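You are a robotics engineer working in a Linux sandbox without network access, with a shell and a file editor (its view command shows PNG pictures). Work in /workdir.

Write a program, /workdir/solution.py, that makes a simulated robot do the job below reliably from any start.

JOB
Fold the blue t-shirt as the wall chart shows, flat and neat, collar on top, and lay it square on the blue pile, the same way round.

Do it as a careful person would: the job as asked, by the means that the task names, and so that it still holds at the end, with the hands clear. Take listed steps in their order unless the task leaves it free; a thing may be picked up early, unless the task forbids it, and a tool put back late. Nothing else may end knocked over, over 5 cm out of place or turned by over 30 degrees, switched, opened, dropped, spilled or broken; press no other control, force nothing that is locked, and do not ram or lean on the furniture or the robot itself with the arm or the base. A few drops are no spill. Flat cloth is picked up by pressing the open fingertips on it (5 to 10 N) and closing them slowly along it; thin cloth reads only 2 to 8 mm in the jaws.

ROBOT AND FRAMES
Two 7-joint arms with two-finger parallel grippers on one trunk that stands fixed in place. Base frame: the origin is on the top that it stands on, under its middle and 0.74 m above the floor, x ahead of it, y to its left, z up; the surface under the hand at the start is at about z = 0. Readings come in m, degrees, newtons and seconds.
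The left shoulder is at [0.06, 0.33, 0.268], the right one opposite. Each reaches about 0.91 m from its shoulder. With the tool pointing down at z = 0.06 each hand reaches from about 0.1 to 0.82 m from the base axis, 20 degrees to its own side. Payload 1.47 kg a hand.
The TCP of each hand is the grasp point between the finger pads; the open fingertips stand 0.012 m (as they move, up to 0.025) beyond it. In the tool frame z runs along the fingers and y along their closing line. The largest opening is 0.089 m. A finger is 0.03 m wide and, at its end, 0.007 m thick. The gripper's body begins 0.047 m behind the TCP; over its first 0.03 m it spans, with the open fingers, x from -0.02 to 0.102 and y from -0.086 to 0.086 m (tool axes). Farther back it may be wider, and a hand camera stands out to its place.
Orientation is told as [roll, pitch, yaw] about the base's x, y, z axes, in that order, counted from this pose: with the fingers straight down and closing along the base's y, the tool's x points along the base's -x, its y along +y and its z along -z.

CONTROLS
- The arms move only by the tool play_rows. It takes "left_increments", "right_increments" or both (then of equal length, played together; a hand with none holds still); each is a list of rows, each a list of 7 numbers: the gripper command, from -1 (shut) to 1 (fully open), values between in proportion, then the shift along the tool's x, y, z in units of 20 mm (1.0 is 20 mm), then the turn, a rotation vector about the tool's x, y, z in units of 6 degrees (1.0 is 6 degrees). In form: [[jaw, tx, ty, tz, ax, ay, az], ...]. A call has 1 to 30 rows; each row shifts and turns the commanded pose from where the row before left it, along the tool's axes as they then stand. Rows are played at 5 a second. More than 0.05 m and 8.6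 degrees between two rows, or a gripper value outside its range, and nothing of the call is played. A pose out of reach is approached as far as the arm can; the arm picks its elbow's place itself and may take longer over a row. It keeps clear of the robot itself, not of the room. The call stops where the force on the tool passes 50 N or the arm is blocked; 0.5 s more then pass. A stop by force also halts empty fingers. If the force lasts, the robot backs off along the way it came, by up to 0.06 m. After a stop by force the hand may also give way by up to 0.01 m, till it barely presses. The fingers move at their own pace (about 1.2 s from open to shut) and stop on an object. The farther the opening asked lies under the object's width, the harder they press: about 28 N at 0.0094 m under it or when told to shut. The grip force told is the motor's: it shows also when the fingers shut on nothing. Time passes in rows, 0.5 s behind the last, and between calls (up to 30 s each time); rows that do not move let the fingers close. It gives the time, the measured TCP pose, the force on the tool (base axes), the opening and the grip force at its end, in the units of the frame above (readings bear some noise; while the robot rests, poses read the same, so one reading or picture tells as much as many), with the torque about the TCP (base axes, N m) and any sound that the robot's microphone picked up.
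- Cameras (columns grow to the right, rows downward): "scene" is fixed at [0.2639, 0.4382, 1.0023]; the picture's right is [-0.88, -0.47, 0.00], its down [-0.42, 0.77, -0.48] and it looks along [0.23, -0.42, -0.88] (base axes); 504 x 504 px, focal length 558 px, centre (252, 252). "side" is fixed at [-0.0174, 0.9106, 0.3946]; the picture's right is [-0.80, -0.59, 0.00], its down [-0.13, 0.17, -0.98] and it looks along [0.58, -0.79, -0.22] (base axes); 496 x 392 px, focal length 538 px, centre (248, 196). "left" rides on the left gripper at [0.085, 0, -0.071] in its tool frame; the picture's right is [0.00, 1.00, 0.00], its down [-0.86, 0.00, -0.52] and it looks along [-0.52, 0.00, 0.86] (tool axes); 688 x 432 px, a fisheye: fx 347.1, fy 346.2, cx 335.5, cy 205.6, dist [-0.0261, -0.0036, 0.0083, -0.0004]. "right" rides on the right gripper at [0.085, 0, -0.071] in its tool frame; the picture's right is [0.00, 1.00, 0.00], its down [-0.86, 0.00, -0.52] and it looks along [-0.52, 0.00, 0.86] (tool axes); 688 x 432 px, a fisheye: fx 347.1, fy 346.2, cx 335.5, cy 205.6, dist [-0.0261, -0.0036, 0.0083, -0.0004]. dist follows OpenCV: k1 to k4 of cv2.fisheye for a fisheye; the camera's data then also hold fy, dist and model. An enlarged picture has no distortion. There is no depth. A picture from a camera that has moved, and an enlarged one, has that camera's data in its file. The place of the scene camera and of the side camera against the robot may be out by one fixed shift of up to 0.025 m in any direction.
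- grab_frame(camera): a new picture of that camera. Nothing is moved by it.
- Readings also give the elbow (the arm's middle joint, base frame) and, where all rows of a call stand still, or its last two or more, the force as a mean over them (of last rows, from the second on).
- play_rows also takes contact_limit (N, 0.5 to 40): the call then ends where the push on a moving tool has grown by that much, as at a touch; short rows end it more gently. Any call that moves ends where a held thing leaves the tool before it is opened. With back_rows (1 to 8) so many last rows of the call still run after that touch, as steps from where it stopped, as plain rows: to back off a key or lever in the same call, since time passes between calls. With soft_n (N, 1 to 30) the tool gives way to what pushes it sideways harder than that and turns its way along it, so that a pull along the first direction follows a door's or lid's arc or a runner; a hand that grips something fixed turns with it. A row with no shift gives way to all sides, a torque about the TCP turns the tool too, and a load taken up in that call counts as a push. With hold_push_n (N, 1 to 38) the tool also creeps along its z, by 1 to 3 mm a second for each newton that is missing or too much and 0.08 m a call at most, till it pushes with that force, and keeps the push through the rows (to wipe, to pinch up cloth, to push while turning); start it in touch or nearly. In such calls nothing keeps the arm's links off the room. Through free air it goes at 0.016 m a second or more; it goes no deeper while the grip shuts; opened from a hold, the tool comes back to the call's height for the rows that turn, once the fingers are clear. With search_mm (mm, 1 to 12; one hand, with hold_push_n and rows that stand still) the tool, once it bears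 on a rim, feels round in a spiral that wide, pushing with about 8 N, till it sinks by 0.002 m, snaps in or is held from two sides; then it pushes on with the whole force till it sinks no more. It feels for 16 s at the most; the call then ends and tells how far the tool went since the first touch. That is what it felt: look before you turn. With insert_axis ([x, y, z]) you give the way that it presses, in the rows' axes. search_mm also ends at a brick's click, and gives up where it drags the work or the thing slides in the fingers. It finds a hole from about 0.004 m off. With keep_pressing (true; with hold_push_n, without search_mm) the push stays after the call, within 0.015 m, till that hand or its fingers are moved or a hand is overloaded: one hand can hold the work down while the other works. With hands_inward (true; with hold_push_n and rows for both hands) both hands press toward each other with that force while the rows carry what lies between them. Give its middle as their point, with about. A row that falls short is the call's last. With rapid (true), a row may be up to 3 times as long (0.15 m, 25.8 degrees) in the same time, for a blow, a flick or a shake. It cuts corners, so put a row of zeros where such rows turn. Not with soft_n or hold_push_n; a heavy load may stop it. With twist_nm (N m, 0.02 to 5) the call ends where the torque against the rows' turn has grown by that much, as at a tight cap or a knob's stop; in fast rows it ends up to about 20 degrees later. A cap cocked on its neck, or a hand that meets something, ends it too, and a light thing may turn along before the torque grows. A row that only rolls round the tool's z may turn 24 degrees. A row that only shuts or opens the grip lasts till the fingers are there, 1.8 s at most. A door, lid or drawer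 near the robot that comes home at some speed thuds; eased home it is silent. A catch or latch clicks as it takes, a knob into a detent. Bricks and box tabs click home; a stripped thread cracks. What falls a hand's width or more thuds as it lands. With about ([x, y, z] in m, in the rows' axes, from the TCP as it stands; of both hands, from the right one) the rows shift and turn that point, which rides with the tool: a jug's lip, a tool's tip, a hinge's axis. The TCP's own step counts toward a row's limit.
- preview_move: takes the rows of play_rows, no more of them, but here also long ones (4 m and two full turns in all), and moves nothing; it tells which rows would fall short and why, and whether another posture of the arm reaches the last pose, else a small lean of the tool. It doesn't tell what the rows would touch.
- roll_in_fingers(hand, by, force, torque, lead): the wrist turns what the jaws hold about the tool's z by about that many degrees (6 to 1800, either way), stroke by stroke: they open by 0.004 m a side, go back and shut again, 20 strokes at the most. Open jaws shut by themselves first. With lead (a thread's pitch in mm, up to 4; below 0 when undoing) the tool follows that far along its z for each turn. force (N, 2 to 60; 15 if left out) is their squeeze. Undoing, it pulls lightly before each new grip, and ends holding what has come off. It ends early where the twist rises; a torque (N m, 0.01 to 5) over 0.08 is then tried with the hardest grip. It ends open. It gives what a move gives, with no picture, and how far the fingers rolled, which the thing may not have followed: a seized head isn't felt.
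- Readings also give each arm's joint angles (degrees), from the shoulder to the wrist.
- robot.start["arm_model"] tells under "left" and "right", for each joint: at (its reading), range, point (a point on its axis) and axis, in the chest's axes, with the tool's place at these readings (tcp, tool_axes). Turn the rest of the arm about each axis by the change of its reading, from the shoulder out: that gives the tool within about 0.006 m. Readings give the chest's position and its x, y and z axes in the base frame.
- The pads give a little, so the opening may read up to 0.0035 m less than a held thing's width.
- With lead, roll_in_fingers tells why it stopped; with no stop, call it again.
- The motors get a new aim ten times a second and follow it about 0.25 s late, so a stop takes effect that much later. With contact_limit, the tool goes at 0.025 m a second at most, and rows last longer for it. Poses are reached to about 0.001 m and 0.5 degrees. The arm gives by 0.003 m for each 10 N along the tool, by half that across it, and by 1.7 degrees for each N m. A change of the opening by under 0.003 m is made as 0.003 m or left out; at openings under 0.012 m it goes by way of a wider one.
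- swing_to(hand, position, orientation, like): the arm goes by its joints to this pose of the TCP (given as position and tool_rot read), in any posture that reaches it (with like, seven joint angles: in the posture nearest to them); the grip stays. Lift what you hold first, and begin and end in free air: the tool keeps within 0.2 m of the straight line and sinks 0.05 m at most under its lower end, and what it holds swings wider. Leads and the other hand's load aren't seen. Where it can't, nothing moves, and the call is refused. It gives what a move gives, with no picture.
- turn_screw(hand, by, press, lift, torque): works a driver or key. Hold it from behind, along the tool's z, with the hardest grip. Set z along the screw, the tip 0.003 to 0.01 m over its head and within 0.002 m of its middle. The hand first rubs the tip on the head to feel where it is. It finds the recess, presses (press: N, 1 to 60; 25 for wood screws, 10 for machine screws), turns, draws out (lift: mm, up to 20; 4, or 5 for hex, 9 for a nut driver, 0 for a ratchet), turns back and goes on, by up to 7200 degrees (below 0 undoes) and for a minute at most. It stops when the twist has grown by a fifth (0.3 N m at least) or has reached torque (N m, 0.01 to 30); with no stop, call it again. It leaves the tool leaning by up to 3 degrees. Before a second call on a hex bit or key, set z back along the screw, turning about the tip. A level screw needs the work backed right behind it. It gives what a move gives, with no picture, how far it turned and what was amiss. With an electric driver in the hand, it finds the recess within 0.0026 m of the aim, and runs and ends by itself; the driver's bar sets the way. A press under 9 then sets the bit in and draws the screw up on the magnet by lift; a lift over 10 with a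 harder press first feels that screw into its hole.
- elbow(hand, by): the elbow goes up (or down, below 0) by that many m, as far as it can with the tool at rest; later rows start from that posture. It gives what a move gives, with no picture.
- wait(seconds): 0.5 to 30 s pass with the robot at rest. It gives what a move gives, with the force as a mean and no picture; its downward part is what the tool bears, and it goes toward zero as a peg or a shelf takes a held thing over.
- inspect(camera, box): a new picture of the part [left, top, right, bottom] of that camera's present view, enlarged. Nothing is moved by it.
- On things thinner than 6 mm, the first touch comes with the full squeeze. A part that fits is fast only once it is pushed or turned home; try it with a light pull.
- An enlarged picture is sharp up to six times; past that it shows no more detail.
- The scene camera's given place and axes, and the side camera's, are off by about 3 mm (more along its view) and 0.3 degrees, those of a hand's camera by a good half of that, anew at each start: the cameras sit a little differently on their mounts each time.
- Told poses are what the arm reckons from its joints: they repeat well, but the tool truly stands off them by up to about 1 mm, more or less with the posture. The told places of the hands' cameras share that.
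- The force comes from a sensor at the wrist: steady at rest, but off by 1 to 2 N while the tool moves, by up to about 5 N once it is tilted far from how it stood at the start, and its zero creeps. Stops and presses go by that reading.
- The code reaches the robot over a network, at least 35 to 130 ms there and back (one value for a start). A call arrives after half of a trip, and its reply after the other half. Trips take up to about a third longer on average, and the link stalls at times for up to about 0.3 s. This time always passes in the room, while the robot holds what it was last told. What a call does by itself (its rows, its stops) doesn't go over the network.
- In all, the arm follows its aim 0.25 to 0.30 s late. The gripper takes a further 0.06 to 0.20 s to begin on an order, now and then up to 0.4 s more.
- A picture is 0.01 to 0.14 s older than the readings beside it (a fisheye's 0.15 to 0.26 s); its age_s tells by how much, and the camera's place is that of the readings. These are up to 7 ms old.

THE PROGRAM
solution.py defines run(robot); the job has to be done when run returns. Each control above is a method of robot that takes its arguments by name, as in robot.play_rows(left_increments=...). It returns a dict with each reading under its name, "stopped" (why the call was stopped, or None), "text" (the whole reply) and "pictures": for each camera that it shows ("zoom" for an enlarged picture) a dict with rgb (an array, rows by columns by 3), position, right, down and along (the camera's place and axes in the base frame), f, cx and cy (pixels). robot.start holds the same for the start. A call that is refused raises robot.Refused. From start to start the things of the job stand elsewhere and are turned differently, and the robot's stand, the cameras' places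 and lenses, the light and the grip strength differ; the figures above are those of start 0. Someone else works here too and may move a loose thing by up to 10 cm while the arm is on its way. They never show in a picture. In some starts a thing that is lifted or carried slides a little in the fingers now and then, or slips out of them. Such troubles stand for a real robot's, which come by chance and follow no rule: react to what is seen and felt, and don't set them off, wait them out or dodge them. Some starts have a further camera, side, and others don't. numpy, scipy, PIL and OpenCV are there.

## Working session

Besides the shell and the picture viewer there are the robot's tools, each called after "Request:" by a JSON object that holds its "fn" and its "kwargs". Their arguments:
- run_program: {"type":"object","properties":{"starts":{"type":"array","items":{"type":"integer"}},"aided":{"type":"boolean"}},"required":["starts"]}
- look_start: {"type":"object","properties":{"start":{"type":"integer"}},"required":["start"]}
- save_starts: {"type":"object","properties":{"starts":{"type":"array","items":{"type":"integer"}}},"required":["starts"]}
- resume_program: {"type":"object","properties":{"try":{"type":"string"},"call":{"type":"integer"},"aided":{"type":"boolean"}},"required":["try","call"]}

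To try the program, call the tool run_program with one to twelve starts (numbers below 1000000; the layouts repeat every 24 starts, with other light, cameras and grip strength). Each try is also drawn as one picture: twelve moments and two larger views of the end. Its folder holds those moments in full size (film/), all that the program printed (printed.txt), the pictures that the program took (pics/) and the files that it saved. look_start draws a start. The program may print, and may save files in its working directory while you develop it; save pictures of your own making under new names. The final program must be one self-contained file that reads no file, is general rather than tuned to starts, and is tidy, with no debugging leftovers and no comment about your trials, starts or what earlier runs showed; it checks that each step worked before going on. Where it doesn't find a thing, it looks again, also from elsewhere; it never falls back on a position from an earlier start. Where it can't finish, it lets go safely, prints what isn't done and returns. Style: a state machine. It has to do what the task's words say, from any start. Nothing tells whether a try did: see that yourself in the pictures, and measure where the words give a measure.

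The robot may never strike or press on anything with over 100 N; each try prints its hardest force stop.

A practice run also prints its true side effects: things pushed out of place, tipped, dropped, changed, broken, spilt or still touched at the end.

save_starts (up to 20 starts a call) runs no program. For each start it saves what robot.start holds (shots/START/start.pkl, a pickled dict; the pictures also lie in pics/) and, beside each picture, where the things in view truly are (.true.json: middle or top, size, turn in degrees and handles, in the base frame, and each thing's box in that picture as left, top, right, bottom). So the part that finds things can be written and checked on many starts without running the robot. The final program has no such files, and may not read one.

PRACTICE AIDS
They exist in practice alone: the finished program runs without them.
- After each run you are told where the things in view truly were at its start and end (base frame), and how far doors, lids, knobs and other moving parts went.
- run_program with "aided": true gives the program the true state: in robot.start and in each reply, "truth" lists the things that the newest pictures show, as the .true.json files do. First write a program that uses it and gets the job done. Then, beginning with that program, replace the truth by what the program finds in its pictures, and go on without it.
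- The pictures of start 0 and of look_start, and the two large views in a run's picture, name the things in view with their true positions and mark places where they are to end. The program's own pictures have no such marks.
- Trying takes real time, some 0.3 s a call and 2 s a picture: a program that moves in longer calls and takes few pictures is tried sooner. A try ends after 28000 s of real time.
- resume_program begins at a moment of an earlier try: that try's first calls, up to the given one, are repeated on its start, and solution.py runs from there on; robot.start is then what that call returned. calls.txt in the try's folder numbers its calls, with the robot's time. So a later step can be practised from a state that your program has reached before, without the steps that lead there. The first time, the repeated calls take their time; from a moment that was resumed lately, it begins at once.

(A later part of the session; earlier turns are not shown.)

View /workdir/v/m0.png

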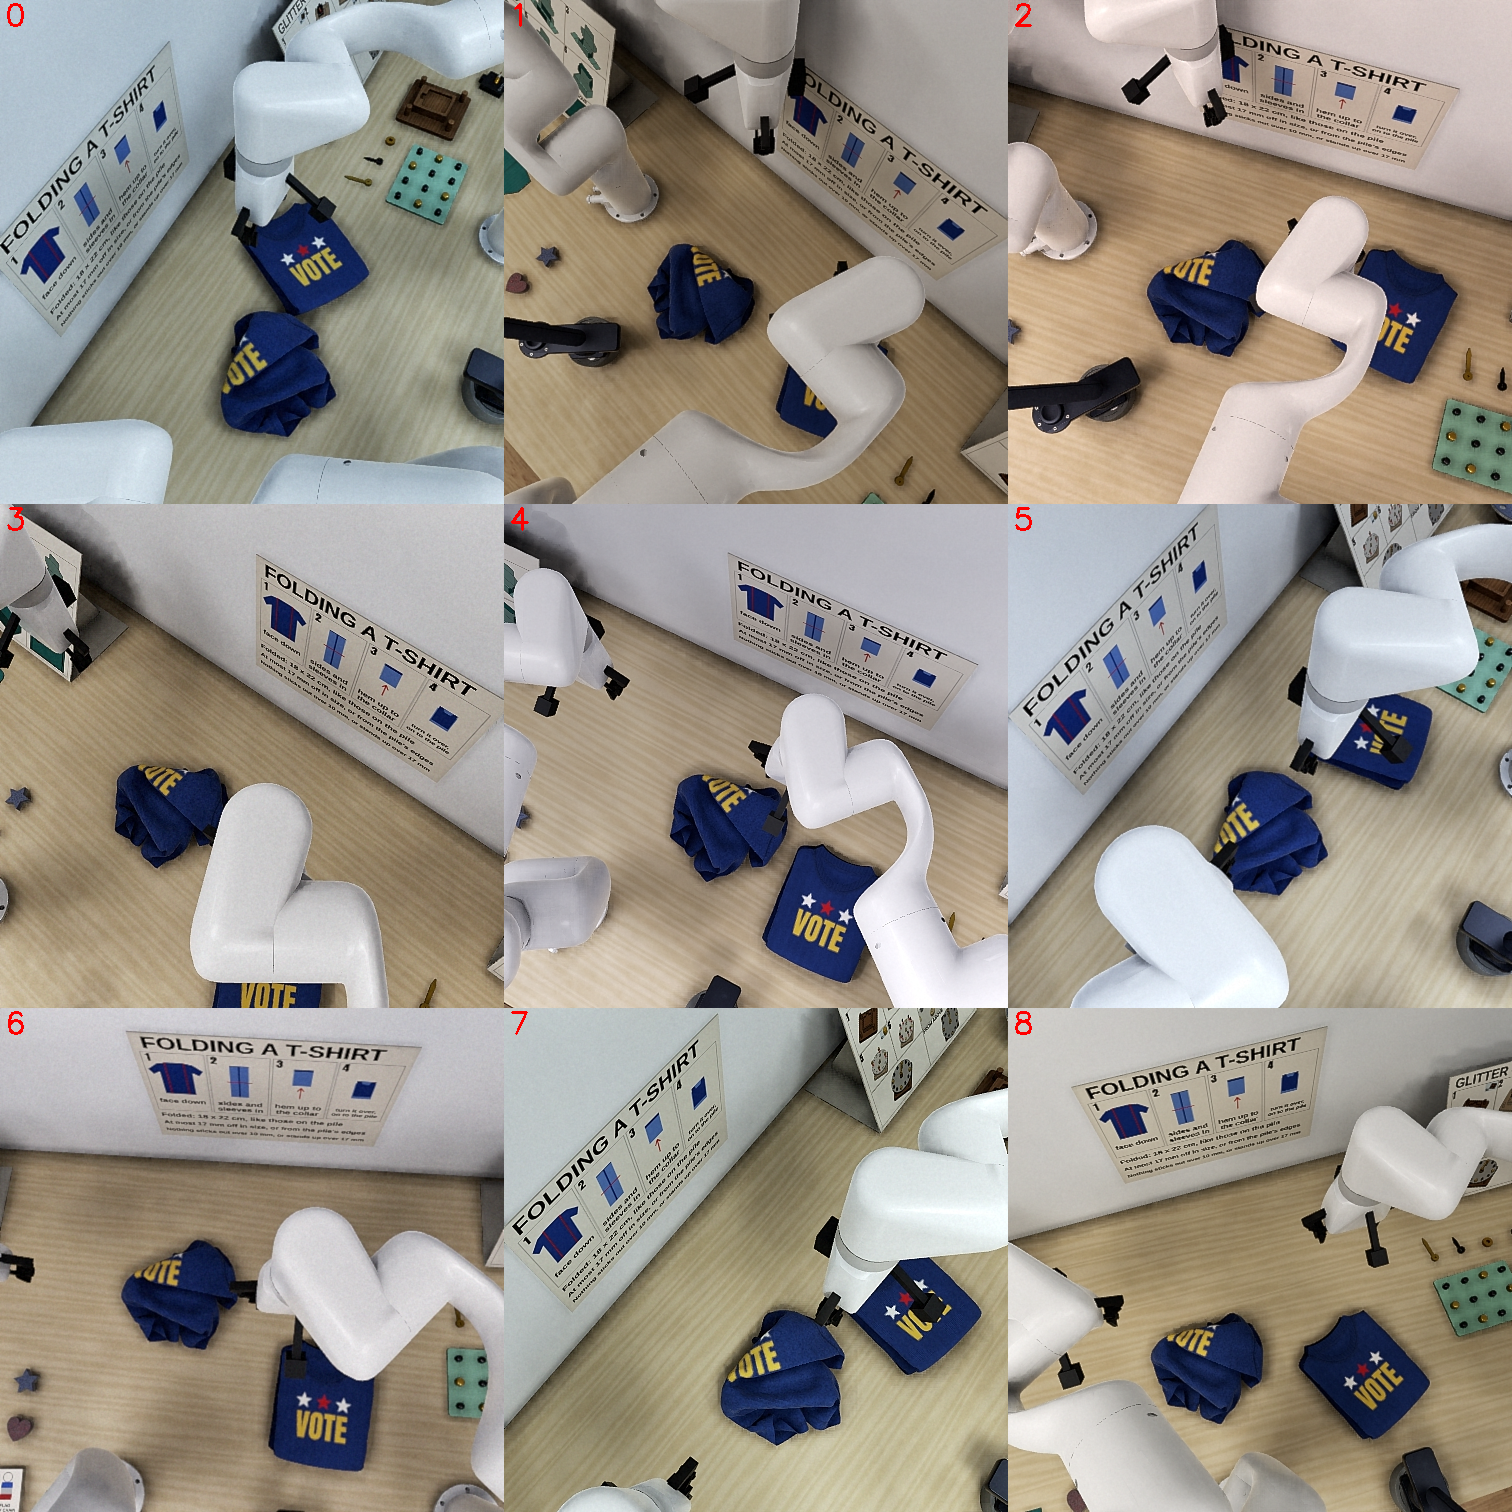

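View /workdir/v/m1.png

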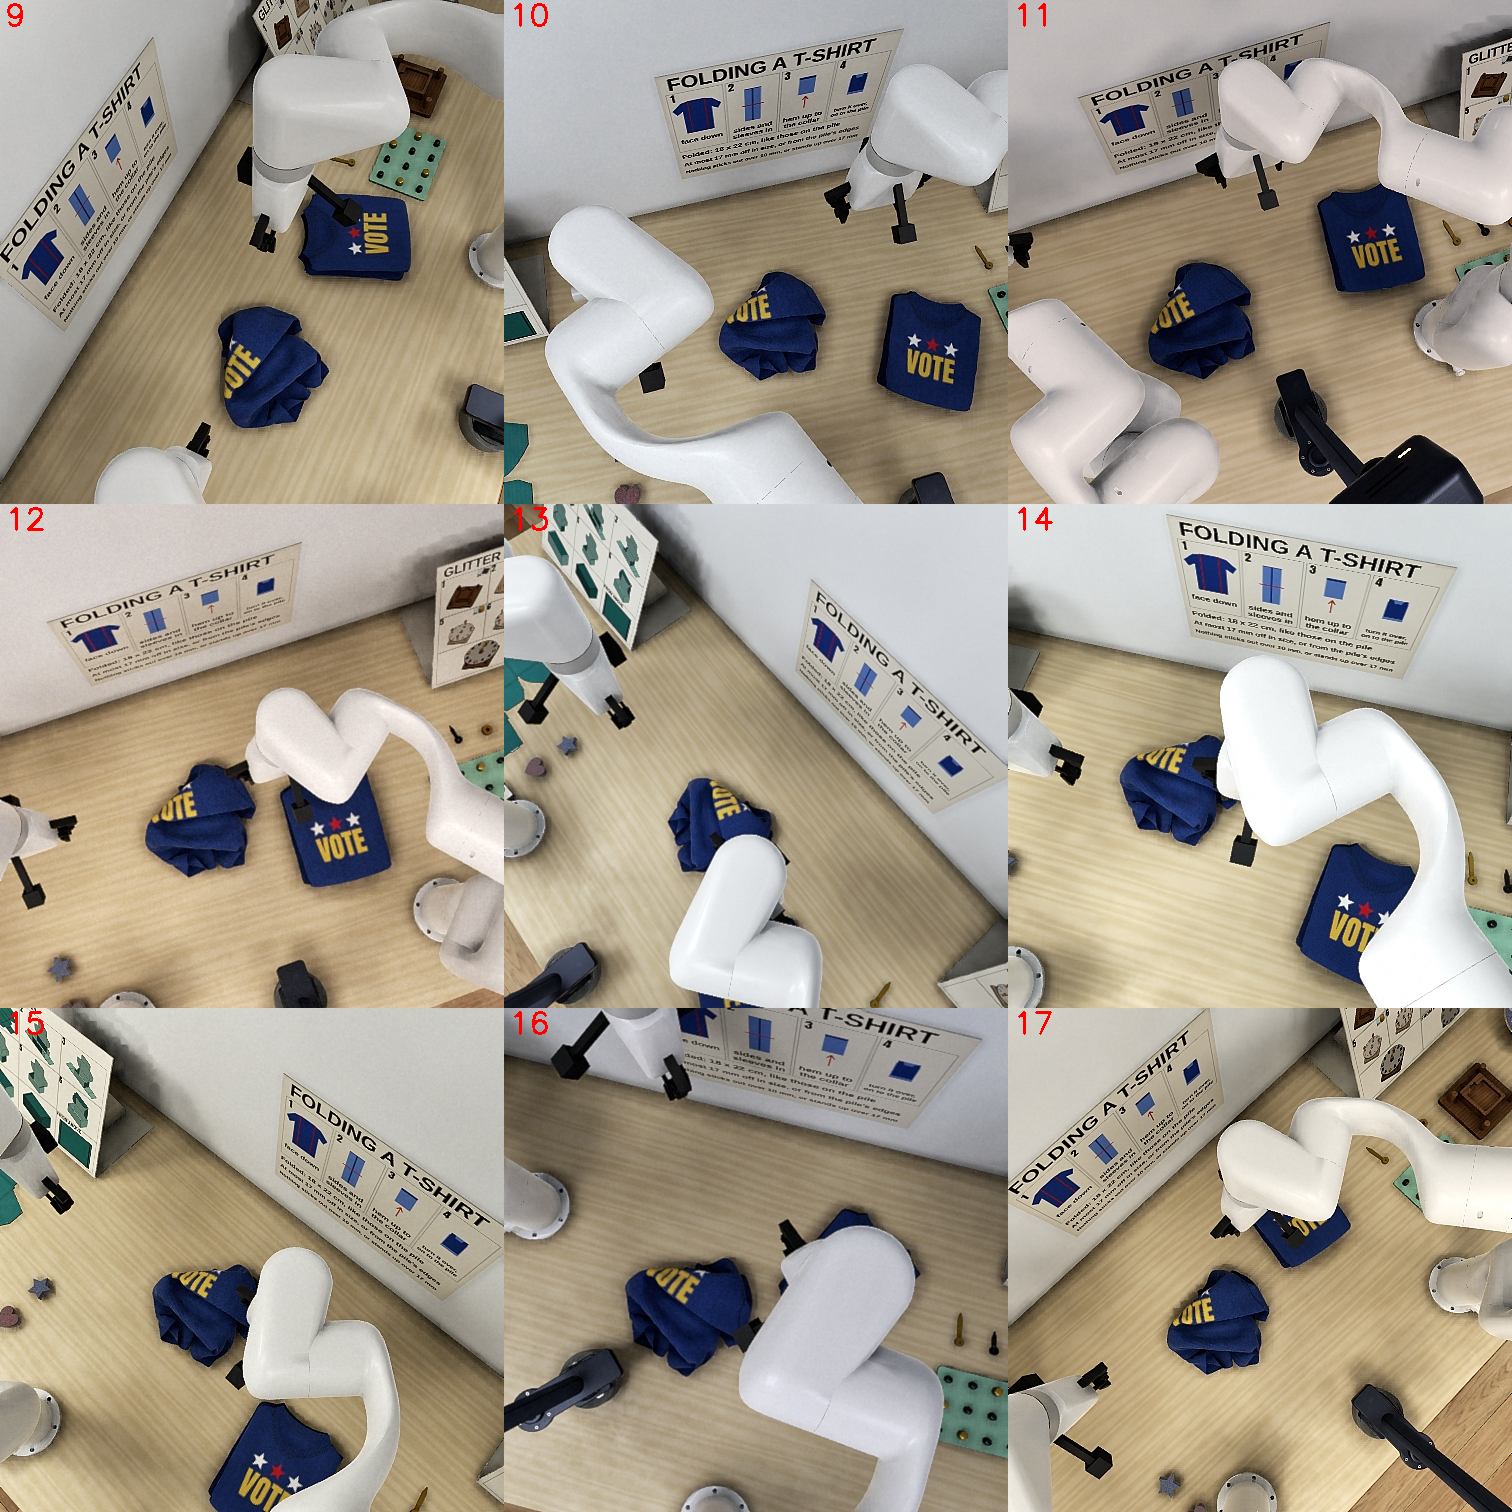

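View /workdir/v/m2.png

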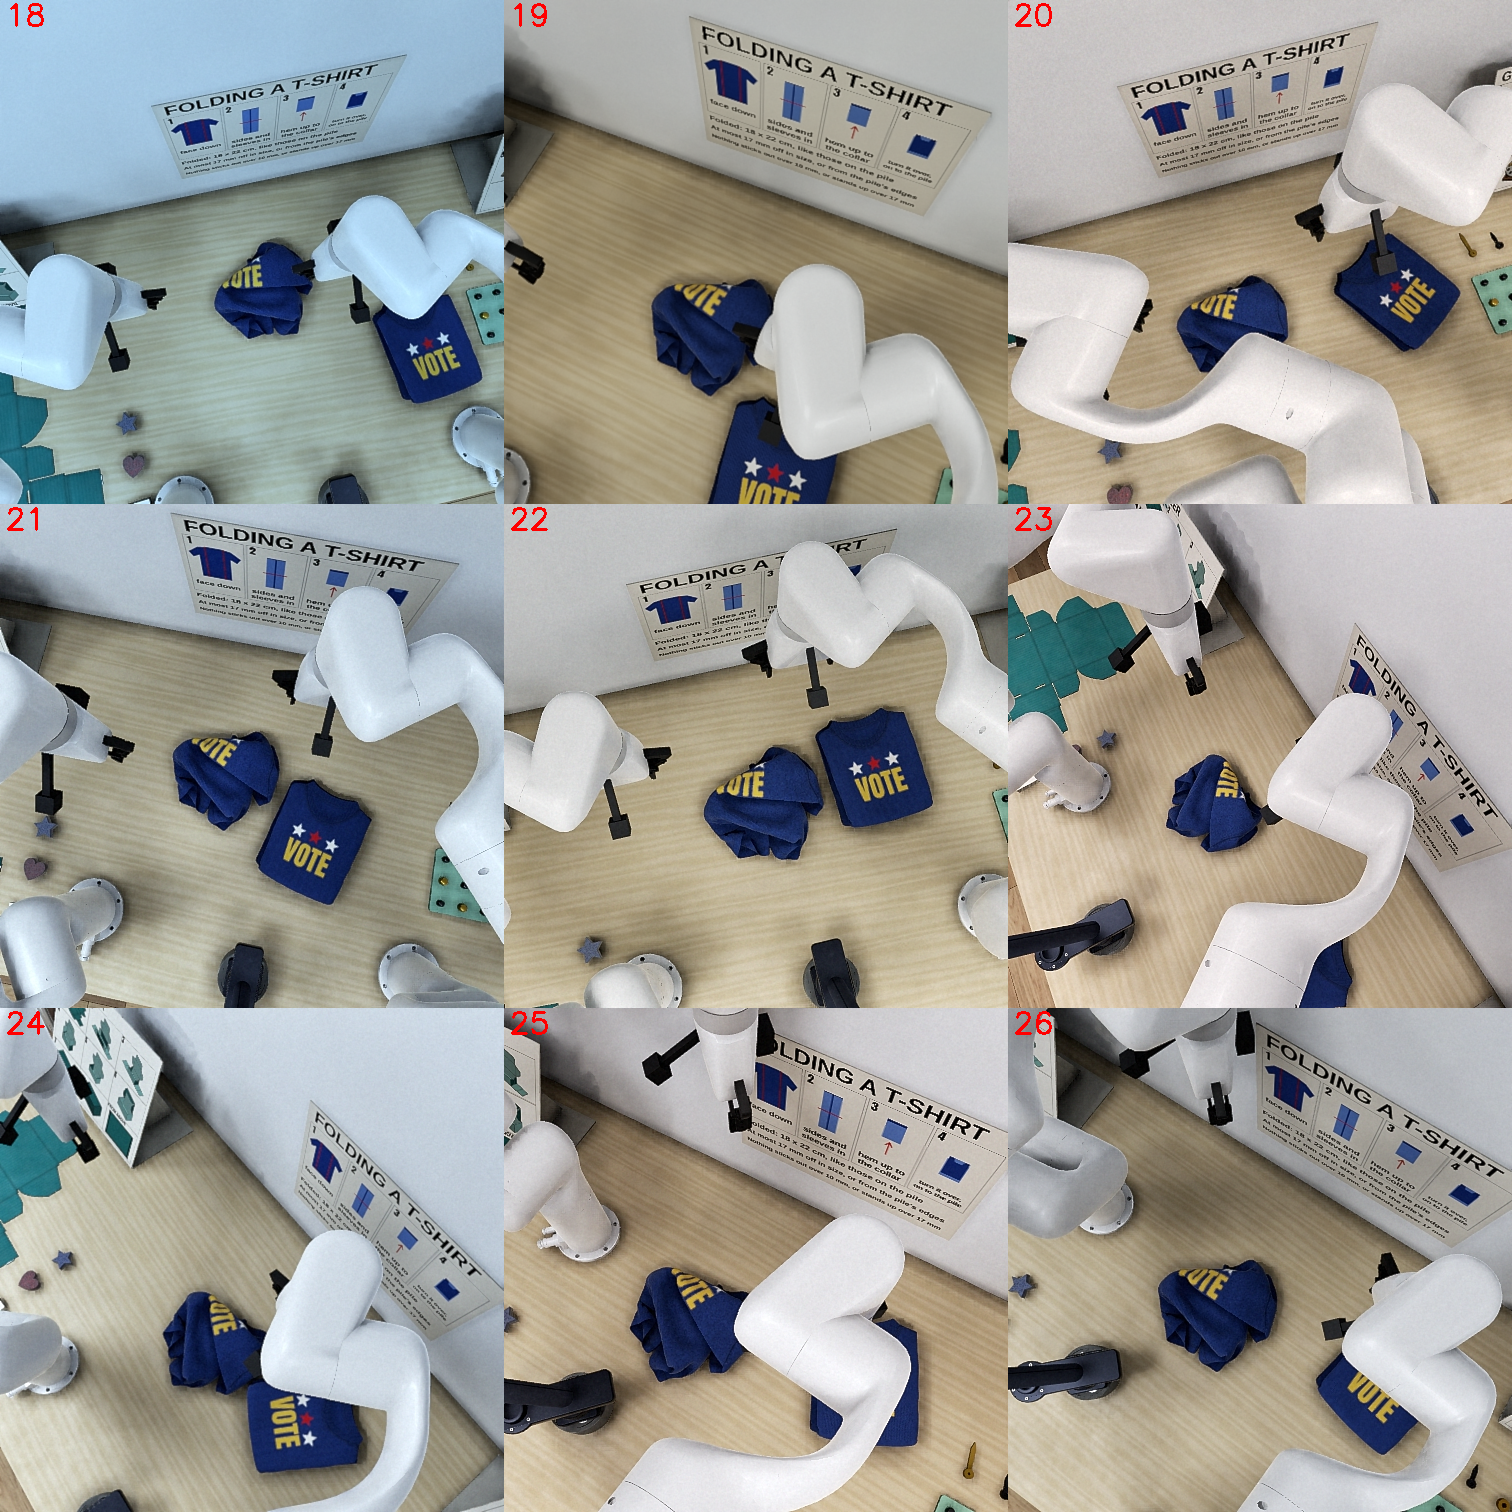

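```bash
cd /workdir; python3 -c "
import json,numpy as np
np.set_printoptions(precision=3,suppress=True,linewidth=200)
names={}
for s in range(28):
    t=json.load(open(f'shots/{s}/pics/000_scene.true.json'))['things']
    sh=[x for x in t if x['name']=='blue t-shirt'][0]
    p=[x for x in t if x['name']=='folded blue t-shirt']
    c=np.array(sh['centre']); n=np.array(sh['neck'])-c
    a=np.arctan2(n[1],n[0]); R=np.array([[np.cos(a),np.sin(a),0],[-np.sin(a),np.cos(a),0],[0,0,1]])
    oc=(np.array(sh['own_corners'])-c*[1,1,0])@R.T
    print(s,sh['centre'],round(np.degrees(a)),sh['top_z'],sh['lies_open'],oc[:,:2].ravel(),[(x['centre'],x['yaw']) for x in p])
    for x in t: names.setdefault(x['name'],[]).append(x['centre']+x.get('size',[0,0,0]))
for k,v in names.items():
    v=np.array(v); print(k,len(v),v.min(0),v.max(0))
"
```

```text
0 [0.367, 0.143, 0.022] -3 0.062 0.25 [-0.001  0.031 -0.023  0.011  0.021 -0.055 -0.084  0.028] [([0.416, -0.092, 0.031], -121.0), ([0.424, -0.09, 0.01], -124.0)]
1 [0.223, 0.091, 0.022] 37 0.062 0.25 [-0.001  0.031 -0.023  0.011  0.02  -0.055 -0.084  0.028] [([0.488, -0.092, 0.031], -21.0), ([0.488, -0.082, 0.01], -23.0)]
2 [0.26, 0.074, 0.022] 68 0.062 0.25 [-0.001  0.031 -0.023  0.011  0.02  -0.055 -0.084  0.029] [([0.538, -0.122, 0.031], -57.0), ([0.546, -0.116, 0.01], -59.0)]
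3 [0.43, 0.158, 0.022] 18 0.062 0.24 [-0.     0.032 -0.023  0.012  0.02  -0.055 -0.083  0.028] [([0.306, -0.183, 0.031], -61.0), ([0.312, -0.178, 0.01], -64.0)]
4 [0.335, 0.138, 0.022] -3 0.062 0.24 [-0.001  0.031 -0.023  0.011  0.02  -0.055 -0.084  0.028] [([0.266, -0.102, 0.031], -86.0), ([0.278, -0.096, 0.01], -89.0)]
5 [0.425, 0.044, 0.022] 3 0.062 0.24 [-0.     0.031 -0.022  0.011  0.02  -0.054 -0.084  0.028] [([0.368, -0.229, 0.031], -78.0), ([0.379, -0.217, 0.01], -80.0)]
6 [0.451, 0.229, 0.022] 16 0.062 0.24 [-0.001  0.031 -0.023  0.012  0.02  -0.054 -0.084  0.029] [([0.248, -0.057, 0.031], -95.0), ([0.258, -0.06, 0.01], -98.0)]
7 [0.415, 0.044, 0.022] -14 0.062 0.24 [ 0.     0.032 -0.023  0.012  0.02  -0.054 -0.083  0.03 ] [([0.314, -0.188, 0.031], -102.0), ([0.324, -0.189, 0.01], -105.0)]
8 [0.342, 0.313, 0.022] -15 0.062 0.25 [-0.     0.032 -0.023  0.011  0.02  -0.054 -0.083  0.029] [([0.234, 0.021, 0.031], -66.0), ([0.241, 0.028, 0.01], -68.0)]
9 [0.415, 0.069, 0.022] 10 0.062 0.25 [-0.     0.032 -0.023  0.011  0.019 -0.054 -0.084  0.029] [([0.352, -0.251, 0.031], -68.0), ([0.36, -0.243, 0.01], -71.0)]
10 [0.415, 0.168, 0.022] 17 0.062 0.25 [-0.001  0.032 -0.023  0.011  0.02  -0.054 -0.084  0.029] [([0.282, -0.124, 0.031], -120.0), ([0.29, -0.121, 0.01], -123.0)]
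11 [0.244, 0.118, 0.022] 31 0.062 0.25 [-0.001  0.031 -0.023  0.012  0.019 -0.054 -0.084  0.029] [([0.286, -0.261, 0.031], -98.0), ([0.296, -0.264, 0.01], -101.0)]
12 [0.391, 0.065, 0.022] 14 0.062 0.25 [-0.001  0.031 -0.023  0.011  0.019 -0.054 -0.084  0.029] [([0.285, -0.182, 0.031], -95.0), ([0.295, -0.184, 0.01], -98.0)]
13 [0.408, 0.038, 0.022] 1 0.062 0.24 [-0.001  0.031 -0.023  0.011  0.019 -0.054 -0.084  0.028] [([0.275, -0.232, 0.031], -120.0), ([0.283, -0.229, 0.01], -123.0)]
14 [0.479, 0.136, 0.022] 16 0.062 0.24 [-0.001  0.031 -0.023  0.011  0.02  -0.054 -0.085  0.028] [([0.317, -0.242, 0.031], -100.0), ([0.327, -0.244, 0.01], -103.0)]
15 [0.463, 0.218, 0.022] 32 0.062 0.25 [-0.001  0.032 -0.023  0.011  0.02  -0.054 -0.084  0.028] [([0.308, -0.093, 0.031], -81.0), ([0.319, -0.082, 0.01], -84.0)]
16 [0.215, 0.015, 0.022] 46 0.062 0.24 [-0.001  0.031 -0.023  0.011  0.02  -0.054 -0.083  0.028] [([0.489, -0.086, 0.031], -72.0), ([0.492, -0.077, 0.01], -74.0)]
17 [0.374, 0.101, 0.022] -11 0.062 0.24 [-0.     0.032 -0.023  0.012  0.02  -0.054 -0.083  0.029] [([0.436, -0.186, 0.031], -99.0), ([0.446, -0.188, 0.01], -102.0)]
18 [0.477, 0.055, 0.022] 14 0.062 0.25 [-0.001  0.031 -0.023  0.011  0.019 -0.054 -0.084  0.029] [([0.273, -0.269, 0.031], -84.0), ([0.285, -0.26, 0.01], -87.0)]
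19 [0.448, 0.094, 0.022] 10 0.062 0.25 [-0.     0.032 -0.023  0.012  0.019 -0.054 -0.084  0.03 ] [([0.253, -0.094, 0.031], -84.0), ([0.265, -0.086, 0.01], -87.0)]
20 [0.418, 0.215, 0.022] -8 0.062 0.24 [-0.     0.031 -0.023  0.012  0.02  -0.054 -0.084  0.029] [([0.393, -0.13, 0.031], -59.0), ([0.398, -0.125, 0.01], -61.0)]
21 [0.393, 0.111, 0.022] -1 0.062 0.24 [-0.     0.032 -0.022  0.012  0.02  -0.054 -0.083  0.03 ] [([0.289, -0.093, 0.031], -105.0), ([0.299, -0.093, 0.01], -107.0)]
22 [0.35, 0.035, 0.022] 6 0.062 0.24 [-0.001  0.031 -0.023  0.012  0.019 -0.054 -0.084  0.03 ] [([0.371, -0.184, 0.031], -87.0), ([0.382, -0.179, 0.01], -90.0)]
23 [0.318, 0.134, 0.022] -13 0.062 0.25 [-0.001  0.032 -0.023  0.011  0.019 -0.054 -0.084  0.029] [([0.314, -0.238, 0.031], -112.0), ([0.323, -0.234, 0.01], -115.0)]
24 [0.367, 0.143, 0.022] -3 0.062 0.25 [-0.001  0.031 -0.023  0.011  0.021 -0.055 -0.084  0.028] [([0.416, -0.092, 0.031], -121.0), ([0.424, -0.09, 0.01], -124.0)]
25 [0.223, 0.091, 0.022] 37 0.062 0.25 [-0.001  0.031 -0.023  0.011  0.02  -0.055 -0.084  0.028] [([0.488, -0.092, 0.031], -21.0), ([0.488, -0.082, 0.01], -23.0)]
26 [0.26, 0.074, 0.022] 68 0.062 0.25 [-0.001  0.031 -0.023  0.011  0.02  -0.055 -0.084  0.029] [([0.538, -0.122, 0.031], -57.0), ([0.546, -0.116, 0.01], -59.0)]
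27 [0.43, 0.158, 0.022] 18 0.062 0.24 [-0.     0.032 -0.023  0.012  0.02  -0.054 -0.083  0.029] [([0.306, -0.183, 0.031], -61.0), ([0.312, -0.178, 0.01], -64.0)]
blue t-shirt 28 [0.215 0.015 0.022 0.    0.    0.   ] [0.479 0.313 0.022 0.    0.    0.   ]
folded blue t-shirt 56 [ 0.234 -0.269  0.01   0.189  0.229  0.021] [0.546 0.028 0.031 0.189 0.229 0.021]
star paperweight 23 [0.055 0.421 0.008 0.048 0.045 0.016] [0.255 0.621 0.008 0.048 0.045 0.016]
teal mailer right lid wing 10 [0.263 0.632 0.002 0.    0.    0.   ] [0.313 0.732 0.002 0.    0.    0.   ]
heart paperweight 19 [0.063 0.421 0.008 0.046 0.044 0.016] [0.163 0.621 0.008 0.046 0.044 0.016]
minute hand 11 [ 0.396 -0.426  0.004  0.016  0.062  0.008] [ 0.616 -0.226  0.004  0.016  0.062  0.008]
mailer leaflet 6 [0.406 0.746 0.133 0.42  0.193 0.265] [0.607 0.846 0.133 0.42  0.193 0.265]
small hour marker 19 [ 0.263 -0.422  0.012  0.013  0.013  0.016] [ 0.579 -0.222  0.012  0.013  0.013  0.016]
large hour marker 9 [ 0.263 -0.422  0.012  0.016  0.016  0.016] [ 0.516 -0.222  0.012  0.016  0.016  0.016]
teal mailer tuck flap 3 [0.405 0.746 0.002 0.    0.    0.   ] [0.405 0.846 0.002 0.    0.    0.   ]
teal mailer right back ear 5 [0.165 0.623 0.002 0.    0.    0.   ] [0.215 0.723 0.002 0.    0.    0.   ]
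teal mailer right inner wall 3 [0.118 0.532 0.002 0.    0.    0.   ] [0.118 0.632 0.002 0.    0.    0.   ]
teal mailer right wall top 2 [0.118 0.671 0.002 0.    0.    0.   ] [0.118 0.671 0.002 0.    0.    0.   ]
hour hand 2 [ 0.437 -0.322  0.004  0.016  0.044  0.008] [ 0.657 -0.292  0.004  0.016  0.044  0.008]
marker holder 1 [ 0.308 -0.289  0.004  0.175  0.13   0.007] [ 0.308 -0.289  0.004  0.175  0.13   0.007]
boxed key chain 1 [0.053 0.521 0.008 0.052 0.08  0.016] [0.053 0.521 0.008 0.052 0.08  0.016]
teal mailer right outer wall 1 [0.118 0.711 0.002 0.    0.    0.   ] [0.118 0.711 0.002 0.    0.    0.   ]
teal mailer lid 1 [0.312 0.846 0.002 0.    0.    0.   ] [0.312 0.846 0.002 0.    0.    0.   ]
```

```bash
cd /workdir; mkdir -p lib; cat > lib/base.py <<'EOF'
import time
import numpy as np
import cv2
from scipy.spatial.transform import Rotation as Rot, Slerp
np.set_printoptions(precision=4, suppress=True, linewidth=200)
DOWN = np.diag([-1.0, 1.0, -1.0])
HANDS = ("left", "right")

def ori(roll=0.0, pitch=0.0, yaw=0.0):
    return Rot.from_euler("xyz", [roll, pitch, yaw], degrees=True).as_matrix() @ DOWN

class Arms:
    def __init__(self, robot):
        self.robot = robot
        self.r = dict(robot.start)
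        self.jaw = {h: (1.0 if self.r[h + "_opening"] > 0.08 else -1.0 if self.r[h + "_opening"] < 0.012 else self.r[h + "_opening"] / 0.0444 - 1) for h in HANDS}
        self.t0 = time.time()
    def note(self, rep, tag=""):
        self.r.update(rep)
        r = self.r
        print(f"[{time.time()-self.t0:6.1f}s t={r['time']:.1f}] {tag} stop={rep.get('stopped')}",
              *[f"{h[0]}: p={r[h+'_position']} o={r[h+'_tool_rot']} F={r[h+'_wrist_force']} w={r[h+'_opening']}" for h in HANDS], flush=True)
        return rep
    def pos(self, h): return np.array(self.r[h + "_position"], float)
    def rot(self, h): return ori(*self.r[h + "_tool_rot"])
    def rows(self, h, poses):
        p, R = self.pos(h), self.rot(h)
        out = []
        for q, Q, jaw in poses:
            out.append([float(jaw), *(R.T @ (q - p) / 0.02).tolist(), *(np.degrees(Rot.from_matrix(R.T @ Q).as_rotvec()) / 6).tolist()])
            p, R = q, Q
        return out
    def go(self, step=0.04, turn=8.0, tag="go", **kw):
        """kw: left=[(p,R,jaw),...] way points; both lists equally long."""
        goals = {h: kw.pop(h) for h in HANDS if h in kw}
        goals = {h: (g if isinstance(g, list) else [g]) for h, g in goals.items()}
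        still = kw.pop("still", 0)
        cur = {h: (self.pos(h), self.rot(h)) for h in goals}
        path = {h: [] for h in goals}
        for k in range(len(next(iter(goals.values())))):
            n = 1
            tg = {}
            for h in goals:
                g = tuple(goals[h][k]) + (None, None)
                p = cur[h][0] if g[0] is None else np.array(g[0], float)
                R = cur[h][1] if g[1] is None else g[1]
                if g[2] is not None: self.jaw[h] = g[2]
                tg[h] = (p, R)
                ang = np.degrees(Rot.from_matrix(cur[h][1].T @ R).magnitude())
                n = max(n, int(np.ceil(np.linalg.norm(p - cur[h][0]) / step - 1e-6)), int(np.ceil(ang / turn - 1e-6)))
            for h in goals:
                rv = Rot.from_matrix(cur[h][1].T @ tg[h][1]).as_rotvec()
                for i in range(1, n + 1):
                    path[h].append((cur[h][0] + (tg[h][0] - cur[h][0]) * i / n, cur[h][1] @ Rot.from_rotvec(rv * i / n).as_matrix(), self.jaw[h]))
                cur[h] = tg[h]
        for h in goals: path[h] += [path[h][-1]] * still
        n = len(next(iter(path.values())))
        for a in range(0, n, 30):
            rep = self.note(self.robot.play_rows(**{h + "_increments": self.rows(h, path[h][a:a + 30]) for h in goals}, **kw), tag)
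            if rep["stopped"]: break
        return rep
    def grab(self, cam):
        t=time.time(); rep = self.robot.grab_frame(camera=cam); print('grab',cam,round(time.time()-t,2))
        return rep["pictures"][cam]
    def zoom(self, cam, box):
        return self.robot.inspect(camera=cam, box=[int(b) for b in box])["pictures"]["zoom"]
EOF
cat > e1.py <<'EOF'
def run(robot):
    A = Arms(robot)
    rep=A.go(left=((0.45,0.40,0.50),ori()), right=((0.40,-0.02,0.50),ori()))
    print(rep['text']); print(rep.keys(), list(rep.get('pictures',{})))
    A.grab('left'); A.grab('right')
    A.go(left=((0.40,0.55,0.50),ori()), right=((0.35,-0.45,0.45),ori()))
    A.grab('scene'); A.grab('side')
    A.zoom('scene',[0,30,200,340]); A.zoom('scene',[200,290,360,450]); A.zoom('scene',[230,180,390,340])
    A.go(left=((0.50,0.10,0.25),ori(0,-75,0)))
    p=A.grab('left'); A.zoom('left',[100,50,600,380])
    A.go(left=((0.37,0.14,0.25),ori(0,-31,0)))
    p=A.grab('left'); A.zoom('left',[200,70,480,350])
    A.go(left=((0.37,0.14,0.15),ori(0,0,0)))
    rep=A.go(left=((0.37,0.14,0.0),ori(0,0,0)),contact_limit=5)
    print(rep['text'])
    A.go(left=(None,None,-1))
    A.go(left=((0.37,0.2,0.62),ori(0,0,0)))
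    A.grab('scene'); A.grab('side')
    rep=A.note(robot.wait(seconds=2))
    print(rep['text'])
    print(rep.get('truth'))
EOF
cat lib/base.py e1.py > solution.py
```

```text
(no output)
```

Request:
{"fn": "run_program", "kwargs": {"starts": [0], "aided": true}}

```text
start 0: the program ran to its end; ended at 29 s after 22 calls; force stops 0; side effects: tee is still touched; picture: runs/003_start0/film.png
truly, at the start (base frame, m): blue t-shirt middle [0.367, 0.143, 0.022], its own corners (two of the hem, then the upper outer ends) [[0.368, 0.174, 0.001], [0.345, 0.155, 0.002], [0.385, 0.087, 0.001], [0.284, 0.175, 0.006]], the middle of its top edge [0.448, 0.139, 0.012], 25% lying open; folded blue t-shirt middle [0.416, -0.092, 0.031], turned -121.0 degrees; folded blue t-shirt middle [0.424, -0.09, 0.01], turned -124.0 degrees; star paperweight middle [0.205, 0.521, 0.008], turned -82.0 degrees; teal mailer right lid wing middle [0.263, 0.732, 0.002], turned to 0.0 degrees (shut 90.0, open 0.0); heart paperweight middle [0.113, 0.521, 0.008], turned -100.0 degrees; minute hand middle [0.396, -0.326, 0.004], turned -82.0 degrees; mailer leaflet middle [0.557, 0.846, 0.133], turned -90.0 degrees
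truly, at the end (base frame, m): blue t-shirt middle [0.366, 0.184, 0.375], its own corners (two of the hem, then the upper outer ends) [[0.363, 0.185, 0.382], [0.342, 0.182, 0.383], [0.368, 0.145, 0.25], [0.29, 0.207, 0.392]], the middle of its top edge [0.46, 0.2, 0.393], 14% lying open; small hour marker middle [0.303, -0.457, 0.012], turned -90.0 degrees; large hour marker middle [0.303, -0.412, 0.012], turned -90.0 degrees; dial nut middle [0.373, -0.459, 0.005], turned -90.0 degrees
truly, parts that move: teal mailer right lid wing turns from 90 (shut) to 0 (open) degrees: 0 at the start, 0 to 0 on the way, 0 at the end
 [-0.03, -0.451, 0.5251]
left joints allow a turn about the tool's z of: [270.0, -130.0]
chest position: [-0.0001, -0.0, 0.2681]
chest axes: [[1.0, 0.0, 0.0], [0.0, 1.0, 0.0], [0.0, 0.0, 1.0]]
stopped in row 4 (left hand): the force on the tool changed by as much as was asked; the commanded pose now lies on the row's line, as far along as the tool got
[  99.0s t=22.3] go stop=None l: p=[0.3722, 0.1382, 0.0327] o=[0.0, -0.4, 0.2] F=[-0.1, 1.6, 26.9] w=0.0227 r: p=[0.3502, -0.4498, 0.4522] o=[0.0, 0.0, 0.0] F=[-0.3, -0.1, 0.0] w=0.0888
[ 144.5s t=25.8] go stop=None l: p=[0.3695, 0.1816, 0.4141] o=[-0.4, -0.6, 0.0] F=[0.1, -0.3, -0.5] w=0.0199 r: p=[0.3503, -0.4497, 0.4521] o=[0.0, 0.0, 0.0] F=[-0.1, -0.3, 0.0] w=0.0888
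grab scene 2.51
grab side 1.73
[ 179.2s t=28.5]  stop=None l: p=[0.3698, 0.1818, 0.4136] o=[-0.4, -0.5, 0.1] F=[0.0, -0.3, -0.3] w=0.0199 r: p=[0.3503, -0.4497, 0.4521] o=[0.0, 0.0, 0.0] F=[-0.2, -0.3, 0.1] w=0.0888
time: 28.5
left_position: [0.3698, 0.1818, 0.4136]
left_tool_rot: [-0.4, -0.5, 0.1]
left_wrist_force: [0.0, -0.3, -0.3]
left_mean force: [0.07, -0.26, -0.26]
left_wrist_torque: [0.03, -0.01, -0.02]
left_opening: 0.0199
left_grip_force: 25.7
left_joint angles: [-8.2, 7.3, 39.2, 79.1, 175.4, -94.5, 30.4]
left_elbow: [0.142, 0.308, 0.5532]
right_position: [0.3503, -0.4497, 0.4521]
right_tool_rot: [0.0, 0.0, 0.0]
right_wrist_force: [-0.2, -0.3, 0.1]
right_mean force: [-0.07, -0.21, 0.05]
right_wrist_torque: [0.04, -0.03, 0.0]
right_opening: 0.0888
right_grip_force: 0.0
right_joint angles: [41.6, -38.2, -35.9, 103.1, -22.4, 108.1, -175.3]
right_elbow: [-0.03, -0.451, 0.5251]
chest position: [-0.0001, -0.0, 0.2681]
chest axes: [[1.0, 0.0, 0.0], [0.0, 1.0, 0.0], [0.0, 0.0, 1.0]]
[{'name': 'blue t-shirt', 'centre': [0.366, 0.184, 0.375], 'corners': [[0.255, 0.194, 0.378], [0.293, 0.142, 0.374], [0.474, 0.153, 0.346], [0.394, 0.255, 0.36]], 'top_z': 0.439, 'own_corners': [[0.363, 0.185, 0.382], [0.342, 0.182, 0.383], [0.368, 0.146, 0.25], [0.29, 0.207, 0.392]], 'lies_open': 0.14, 'neck': [0.46, 0.2, 0.393]}, {'name': 'small hour marker', 'centre': [0.303, -0.457, 0.012], 'size': [0.013, 0.013, 0.016], 'yaw': -90.0, 'tilt': 0, 'foot_top_z': [0.004, 0.02]}, {'name': 'large hour marker', 'centre': [0.303, -0.412, 0.012], 'size': [0.016, 0.016, 0.016], 'yaw': -90.0, 'tilt': 0, 'foot_top_z': [0.004, 0.02]}, {'name': 'dial nut', 'centre': [0.373, -0.459, 0.005], 'size': [0.022, 0.022, 0.009], 'yaw': -90.0, 'tilt': 0, 'foot_top_z': [0.0, 0.009]}]
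```

```bash
cd /workdir/runs/003_start0; ls . pics film; cat calls.txt; cat printed.txt | cut -c1-260 | head -120
```

```text
.:
calls.txt
film
film.png
pics
printed.txt
solution.py

film:
00_0s.png
01_6s.png
02_6s.png
03_6s.png
04_12s.png
05_12s.png
06_19s.png
07_19s.png
08_26s.png
09_26s.png
10_26s.png
11_29s.png

pics:
000_left.json
000_left.png
000_right.json
000_right.png
000_scene.json
000_scene.png
000_side.json
000_side.png
002_left.json
002_left.png
003_right.json
003_right.png
006_scene.json
006_scene.png
007_side.json
007_side.png
008_zoom.json
008_zoom.png
009_zoom.json
009_zoom.png
010_zoom.json
010_zoom.png
012_left.json
012_left.png
013_zoom.json
013_zoom.png
016_left.json
016_left.png
017_zoom.json
017_zoom.png
024_scene.json
024_scene.png
025_side.json
025_side.png
1 1.8 s play_rows
2 1.9 s grab_frame
3 2.0 s grab_frame
4 5.6 s play_rows
5 5.7 s grab_frame
6 5.8 s grab_frame
7 5.9 s inspect
8 5.9 s inspect
9 6.0 s inspect
10 9.6 s play_rows
11 9.6 s grab_frame
12 9.7 s inspect
13 11.6 s play_rows
14 11.7 s grab_frame
15 11.7 s inspect
16 13.2 s play_rows
17 19.3 s play_rows
18 22.3 s play_rows
19 25.8 s play_rows
20 25.9 s grab_frame
21 25.9 s grab_frame
22 28.5 s wait
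[   2.4s t=1.8] go stop=None l: p=[0.4498, 0.3995, 0.5] o=[0.0, 0.0, -0.1] F=[-0.1, -0.3, -0.3] w=0.0888 r: p=[0.3994, -0.02, 0.4996] o=[0.1, -0.1, 0.0] F=[0.2, -0.1, -0.3] w=0.0888
time: 1.8
left_position: [0.4498, 0.3995, 0.5]
left_tool_rot: [0.0, 0.0, -0.1]
left_wrist_force: [-0.1, -0.3, -0.3]
left_wrist_torque: [0.03, -0.02, -0.01]
left_opening: 0.0888
left_grip_force: 0.1
left_joint angles: [-22.7, -6.5, 11.1, 78.0, 1.3, 108.4, 168.6]
left_elbow: [0.08, 0.3279, 0.5649]
right_position: [0.3994, -0.02, 0.4996]
right_tool_rot: [0.1, -0.1, 0.0]
right_wrist_force: [0.2, -0.1, -0.3]
right_wrist_torque: [0.02, 0.03, 0.0]
right_opening: 0.0888
right_grip_force: 0.1
right_joint angles: [30.6, 7.9, 14.1, 61.4, -2.0, 110.9, -136.2]
right_elbow: [0.1309, -0.273, 0.5512]
left joints allow a turn about the tool's z of: [340.0, 0.0]
right joints allow a turn about the tool's z of: [310.0, -40.0]
chest position: [-0.0001, -0.0, 0.2681]
chest axes: [[1.0, 0.0, -0.0001], [0.0, 1.0, 0.0], [0.0001, 0.0, 1.0]]
dict_keys(['stopped', 'text', 'time', 'left_position', 'left_tool_rot', 'left_wrist_force', 'left_wrist_torque', 'left_opening', 'left_grip_force', 'left_joint angles', 'left_elbow', 'right_position', 'right_tool_rot', 'right_wrist_force', 'right_wrist_torque'
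grab left 1.82
grab right 1.39
[  10.9s t=5.6] go stop=None l: p=[0.4001, 0.5504, 0.5004] o=[0.0, 0.0, 0.0] F=[-0.1, -0.2, 0.6] w=0.0888 r: p=[0.3503, -0.4497, 0.4522] o=[0.0, 0.0, 0.0] F=[-0.1, 0.0, 0.2] w=0.0888
grab scene 1.36
grab side 0.56
[  19.8s t=9.6] go stop=None l: p=[0.5005, 0.1001, 0.2495] o=[0.0, -75.2, 0.1] F=[-0.4, -0.7, 0.4] w=0.0888 r: p=[0.3503, -0.4498, 0.4522] o=[0.0, -0.1, 0.0] F=[0.0, -0.2, 0.0] w=0.0888
grab left 1.41
[  25.6s t=11.6] go stop=None l: p=[0.3701, 0.1401, 0.2507] o=[-0.3, -30.9, -0.2] F=[0.2, -0.3, -0.1] w=0.0888 r: p=[0.3503, -0.4498, 0.4521] o=[0.0, 0.0, 0.0] F=[0.1, 0.0, 0.2] w=0.0888
grab left 1.83
[  30.5s t=13.2] go stop=None l: p=[0.37, 0.1404, 0.1496] o=[0.3, 0.2, 0.3] F=[0.1, -0.1, -0.2] w=0.0888 r: p=[0.3503, -0.4498, 0.4522] o=[0.0, 0.0, 0.0] F=[0.0, -0.1, -0.1] w=0.0888
[  57.7s t=19.3] go stop=stopped in row 4 (left hand): the force on the tool changed by as much as was asked; the commanded pose now lies on the row's line, as far along as the tool got l: p=[0.3704, 0.1397, 0.023] o=[0.1, 0.0, 0.2] F=[0.3, -0.2, 3.4] w=0.0888
time: 19.3
left_position: [0.3704, 0.1397, 0.023]
left_tool_rot: [0.1, 0.0, 0.2]
left_wrist_force: [0.3, -0.2, 3.4]
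left_wrist_torque: [-0.01, -0.02, -0.02]
left_opening: 0.0888
left_grip_force: 0.3
left_joint angles: [-19.1, 50.3, 69.8, 125.1, 117.1, -54.3, 89.9]
left_elbow: [0.2999, 0.361, 0.4409]
right_position: [0.3503, -0.4497, 0.4522]
right_tool_rot: [0.0, 0.0, 0.0]
right_wrist_force: [-0.1, 0.0, -0.1]
right_wrist_torque: [0.0, -0.01, 0.0]
right_opening: 0.0888
right_grip_force: 0.0
right_joint angles: [41.6, -38.2, -35.9, 103.1, -22.4, 108.1, -175.3]
right_elbow: [-0.03, -0.451, 0.5251]
left joints allow a turn about the tool's z of: [270.0, -130.0]
chest position: [-0.0001, -0.0, 0.2681]
chest axes: [[1.0, 0.0, 0.0], [0.0, 1.0, 0.0], [0.0, 0.0, 1.0]]
stopped in row 4 (left hand): the force on the tool changed by as much as was asked; the commanded pose now lies on the row's line, as far along as the tool got
[  99.0s t=22.3] go stop=None l: p=[0.3722, 0.1382, 0.0327] o=[0.0, -0.4, 0.2] F=[-0.1, 1.6, 26.9] w=0.0227 r: p=[0.3502, -0.4498, 0.4522] o=[0.0, 0.0, 0.0] F=[-0.3, -0.1, 0.0] w=0.0888
[ 144.5s t=25.8] go stop=None l: p=[0.3695, 0.1816, 0.4141] o=[-0.4, -0.6, 0.0] F=[0.1, -0.3, -0.5] w=0.0199 r: p=[0.3503, -0.4497, 0.4521] o=[0.0, 0.0, 0.0] F=[-0.1, -0.3, 0.0] w=0.0888
grab scene 2.51
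grab side 1.73
[ 179.2s t=28.5]  stop=None l: p=[0.3698, 0.1818, 0.4136] o=[-0.4, -0.5, 0.1] F=[0.0, -0.3, -0.3] w=0.0199 r: p=[0.3503, -0.4497, 0.4521] o=[0.0, 0.0, 0.0] F=[-0.2, -0.3, 0.1] w=0.0888
time: 28.5
left_position: [0.3698, 0.1818, 0.4136]
left_tool_rot: [-0.4, -0.5, 0.1]
left_wrist_force: [0.0, -0.3, -0.3]
left_mean force: [0.07, -0.26, -0.26]
left_wrist_torque: [0.03, -0.01, -0.02]
left_opening: 0.0199
left_grip_force: 25.7
left_joint angles: [-8.2, 7.3, 39.2, 79.1, 175.4, -94.5, 30.4]
left_elbow: [0.142, 0.308, 0.5532]
right_position: [0.3503, -0.4497, 0.4521]
right_tool_rot: [0.0, 0.0, 0.0]
right_wrist_force: [-0.2, -0.3, 0.1]
right_mean force: [-0.07, -0.21, 0.05]
right_wrist_torque: [0.04, -0.03, 0.0]
right_opening: 0.0888
right_grip_force: 0.0
right_joint angles: [41.6, -38.2, -35.9, 103.1, -22.4, 108.1, -175.3]
right_elbow: [-0.03, -0.451, 0.5251]
chest position: [-0.0001, -0.0, 0.2681]
chest axes: [[1.0, 0.0, 0.0], [0.0, 1.0, 0.0], [0.0, 0.0, 1.0]]
[{'name': 'blue t-shirt', 'centre': [0.366, 0.184, 0.375], 'corners': [[0.255, 0.194, 0.378], [0.293, 0.142, 0.374], [0.474, 0.153, 0.346], [0.394, 0.255, 0.36]], 'top_z': 0.439, 'own_corners': [[0.363, 0.185, 0.382], [0.342, 0.182, 0.383], [0.368, 0.146, 0.25
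```

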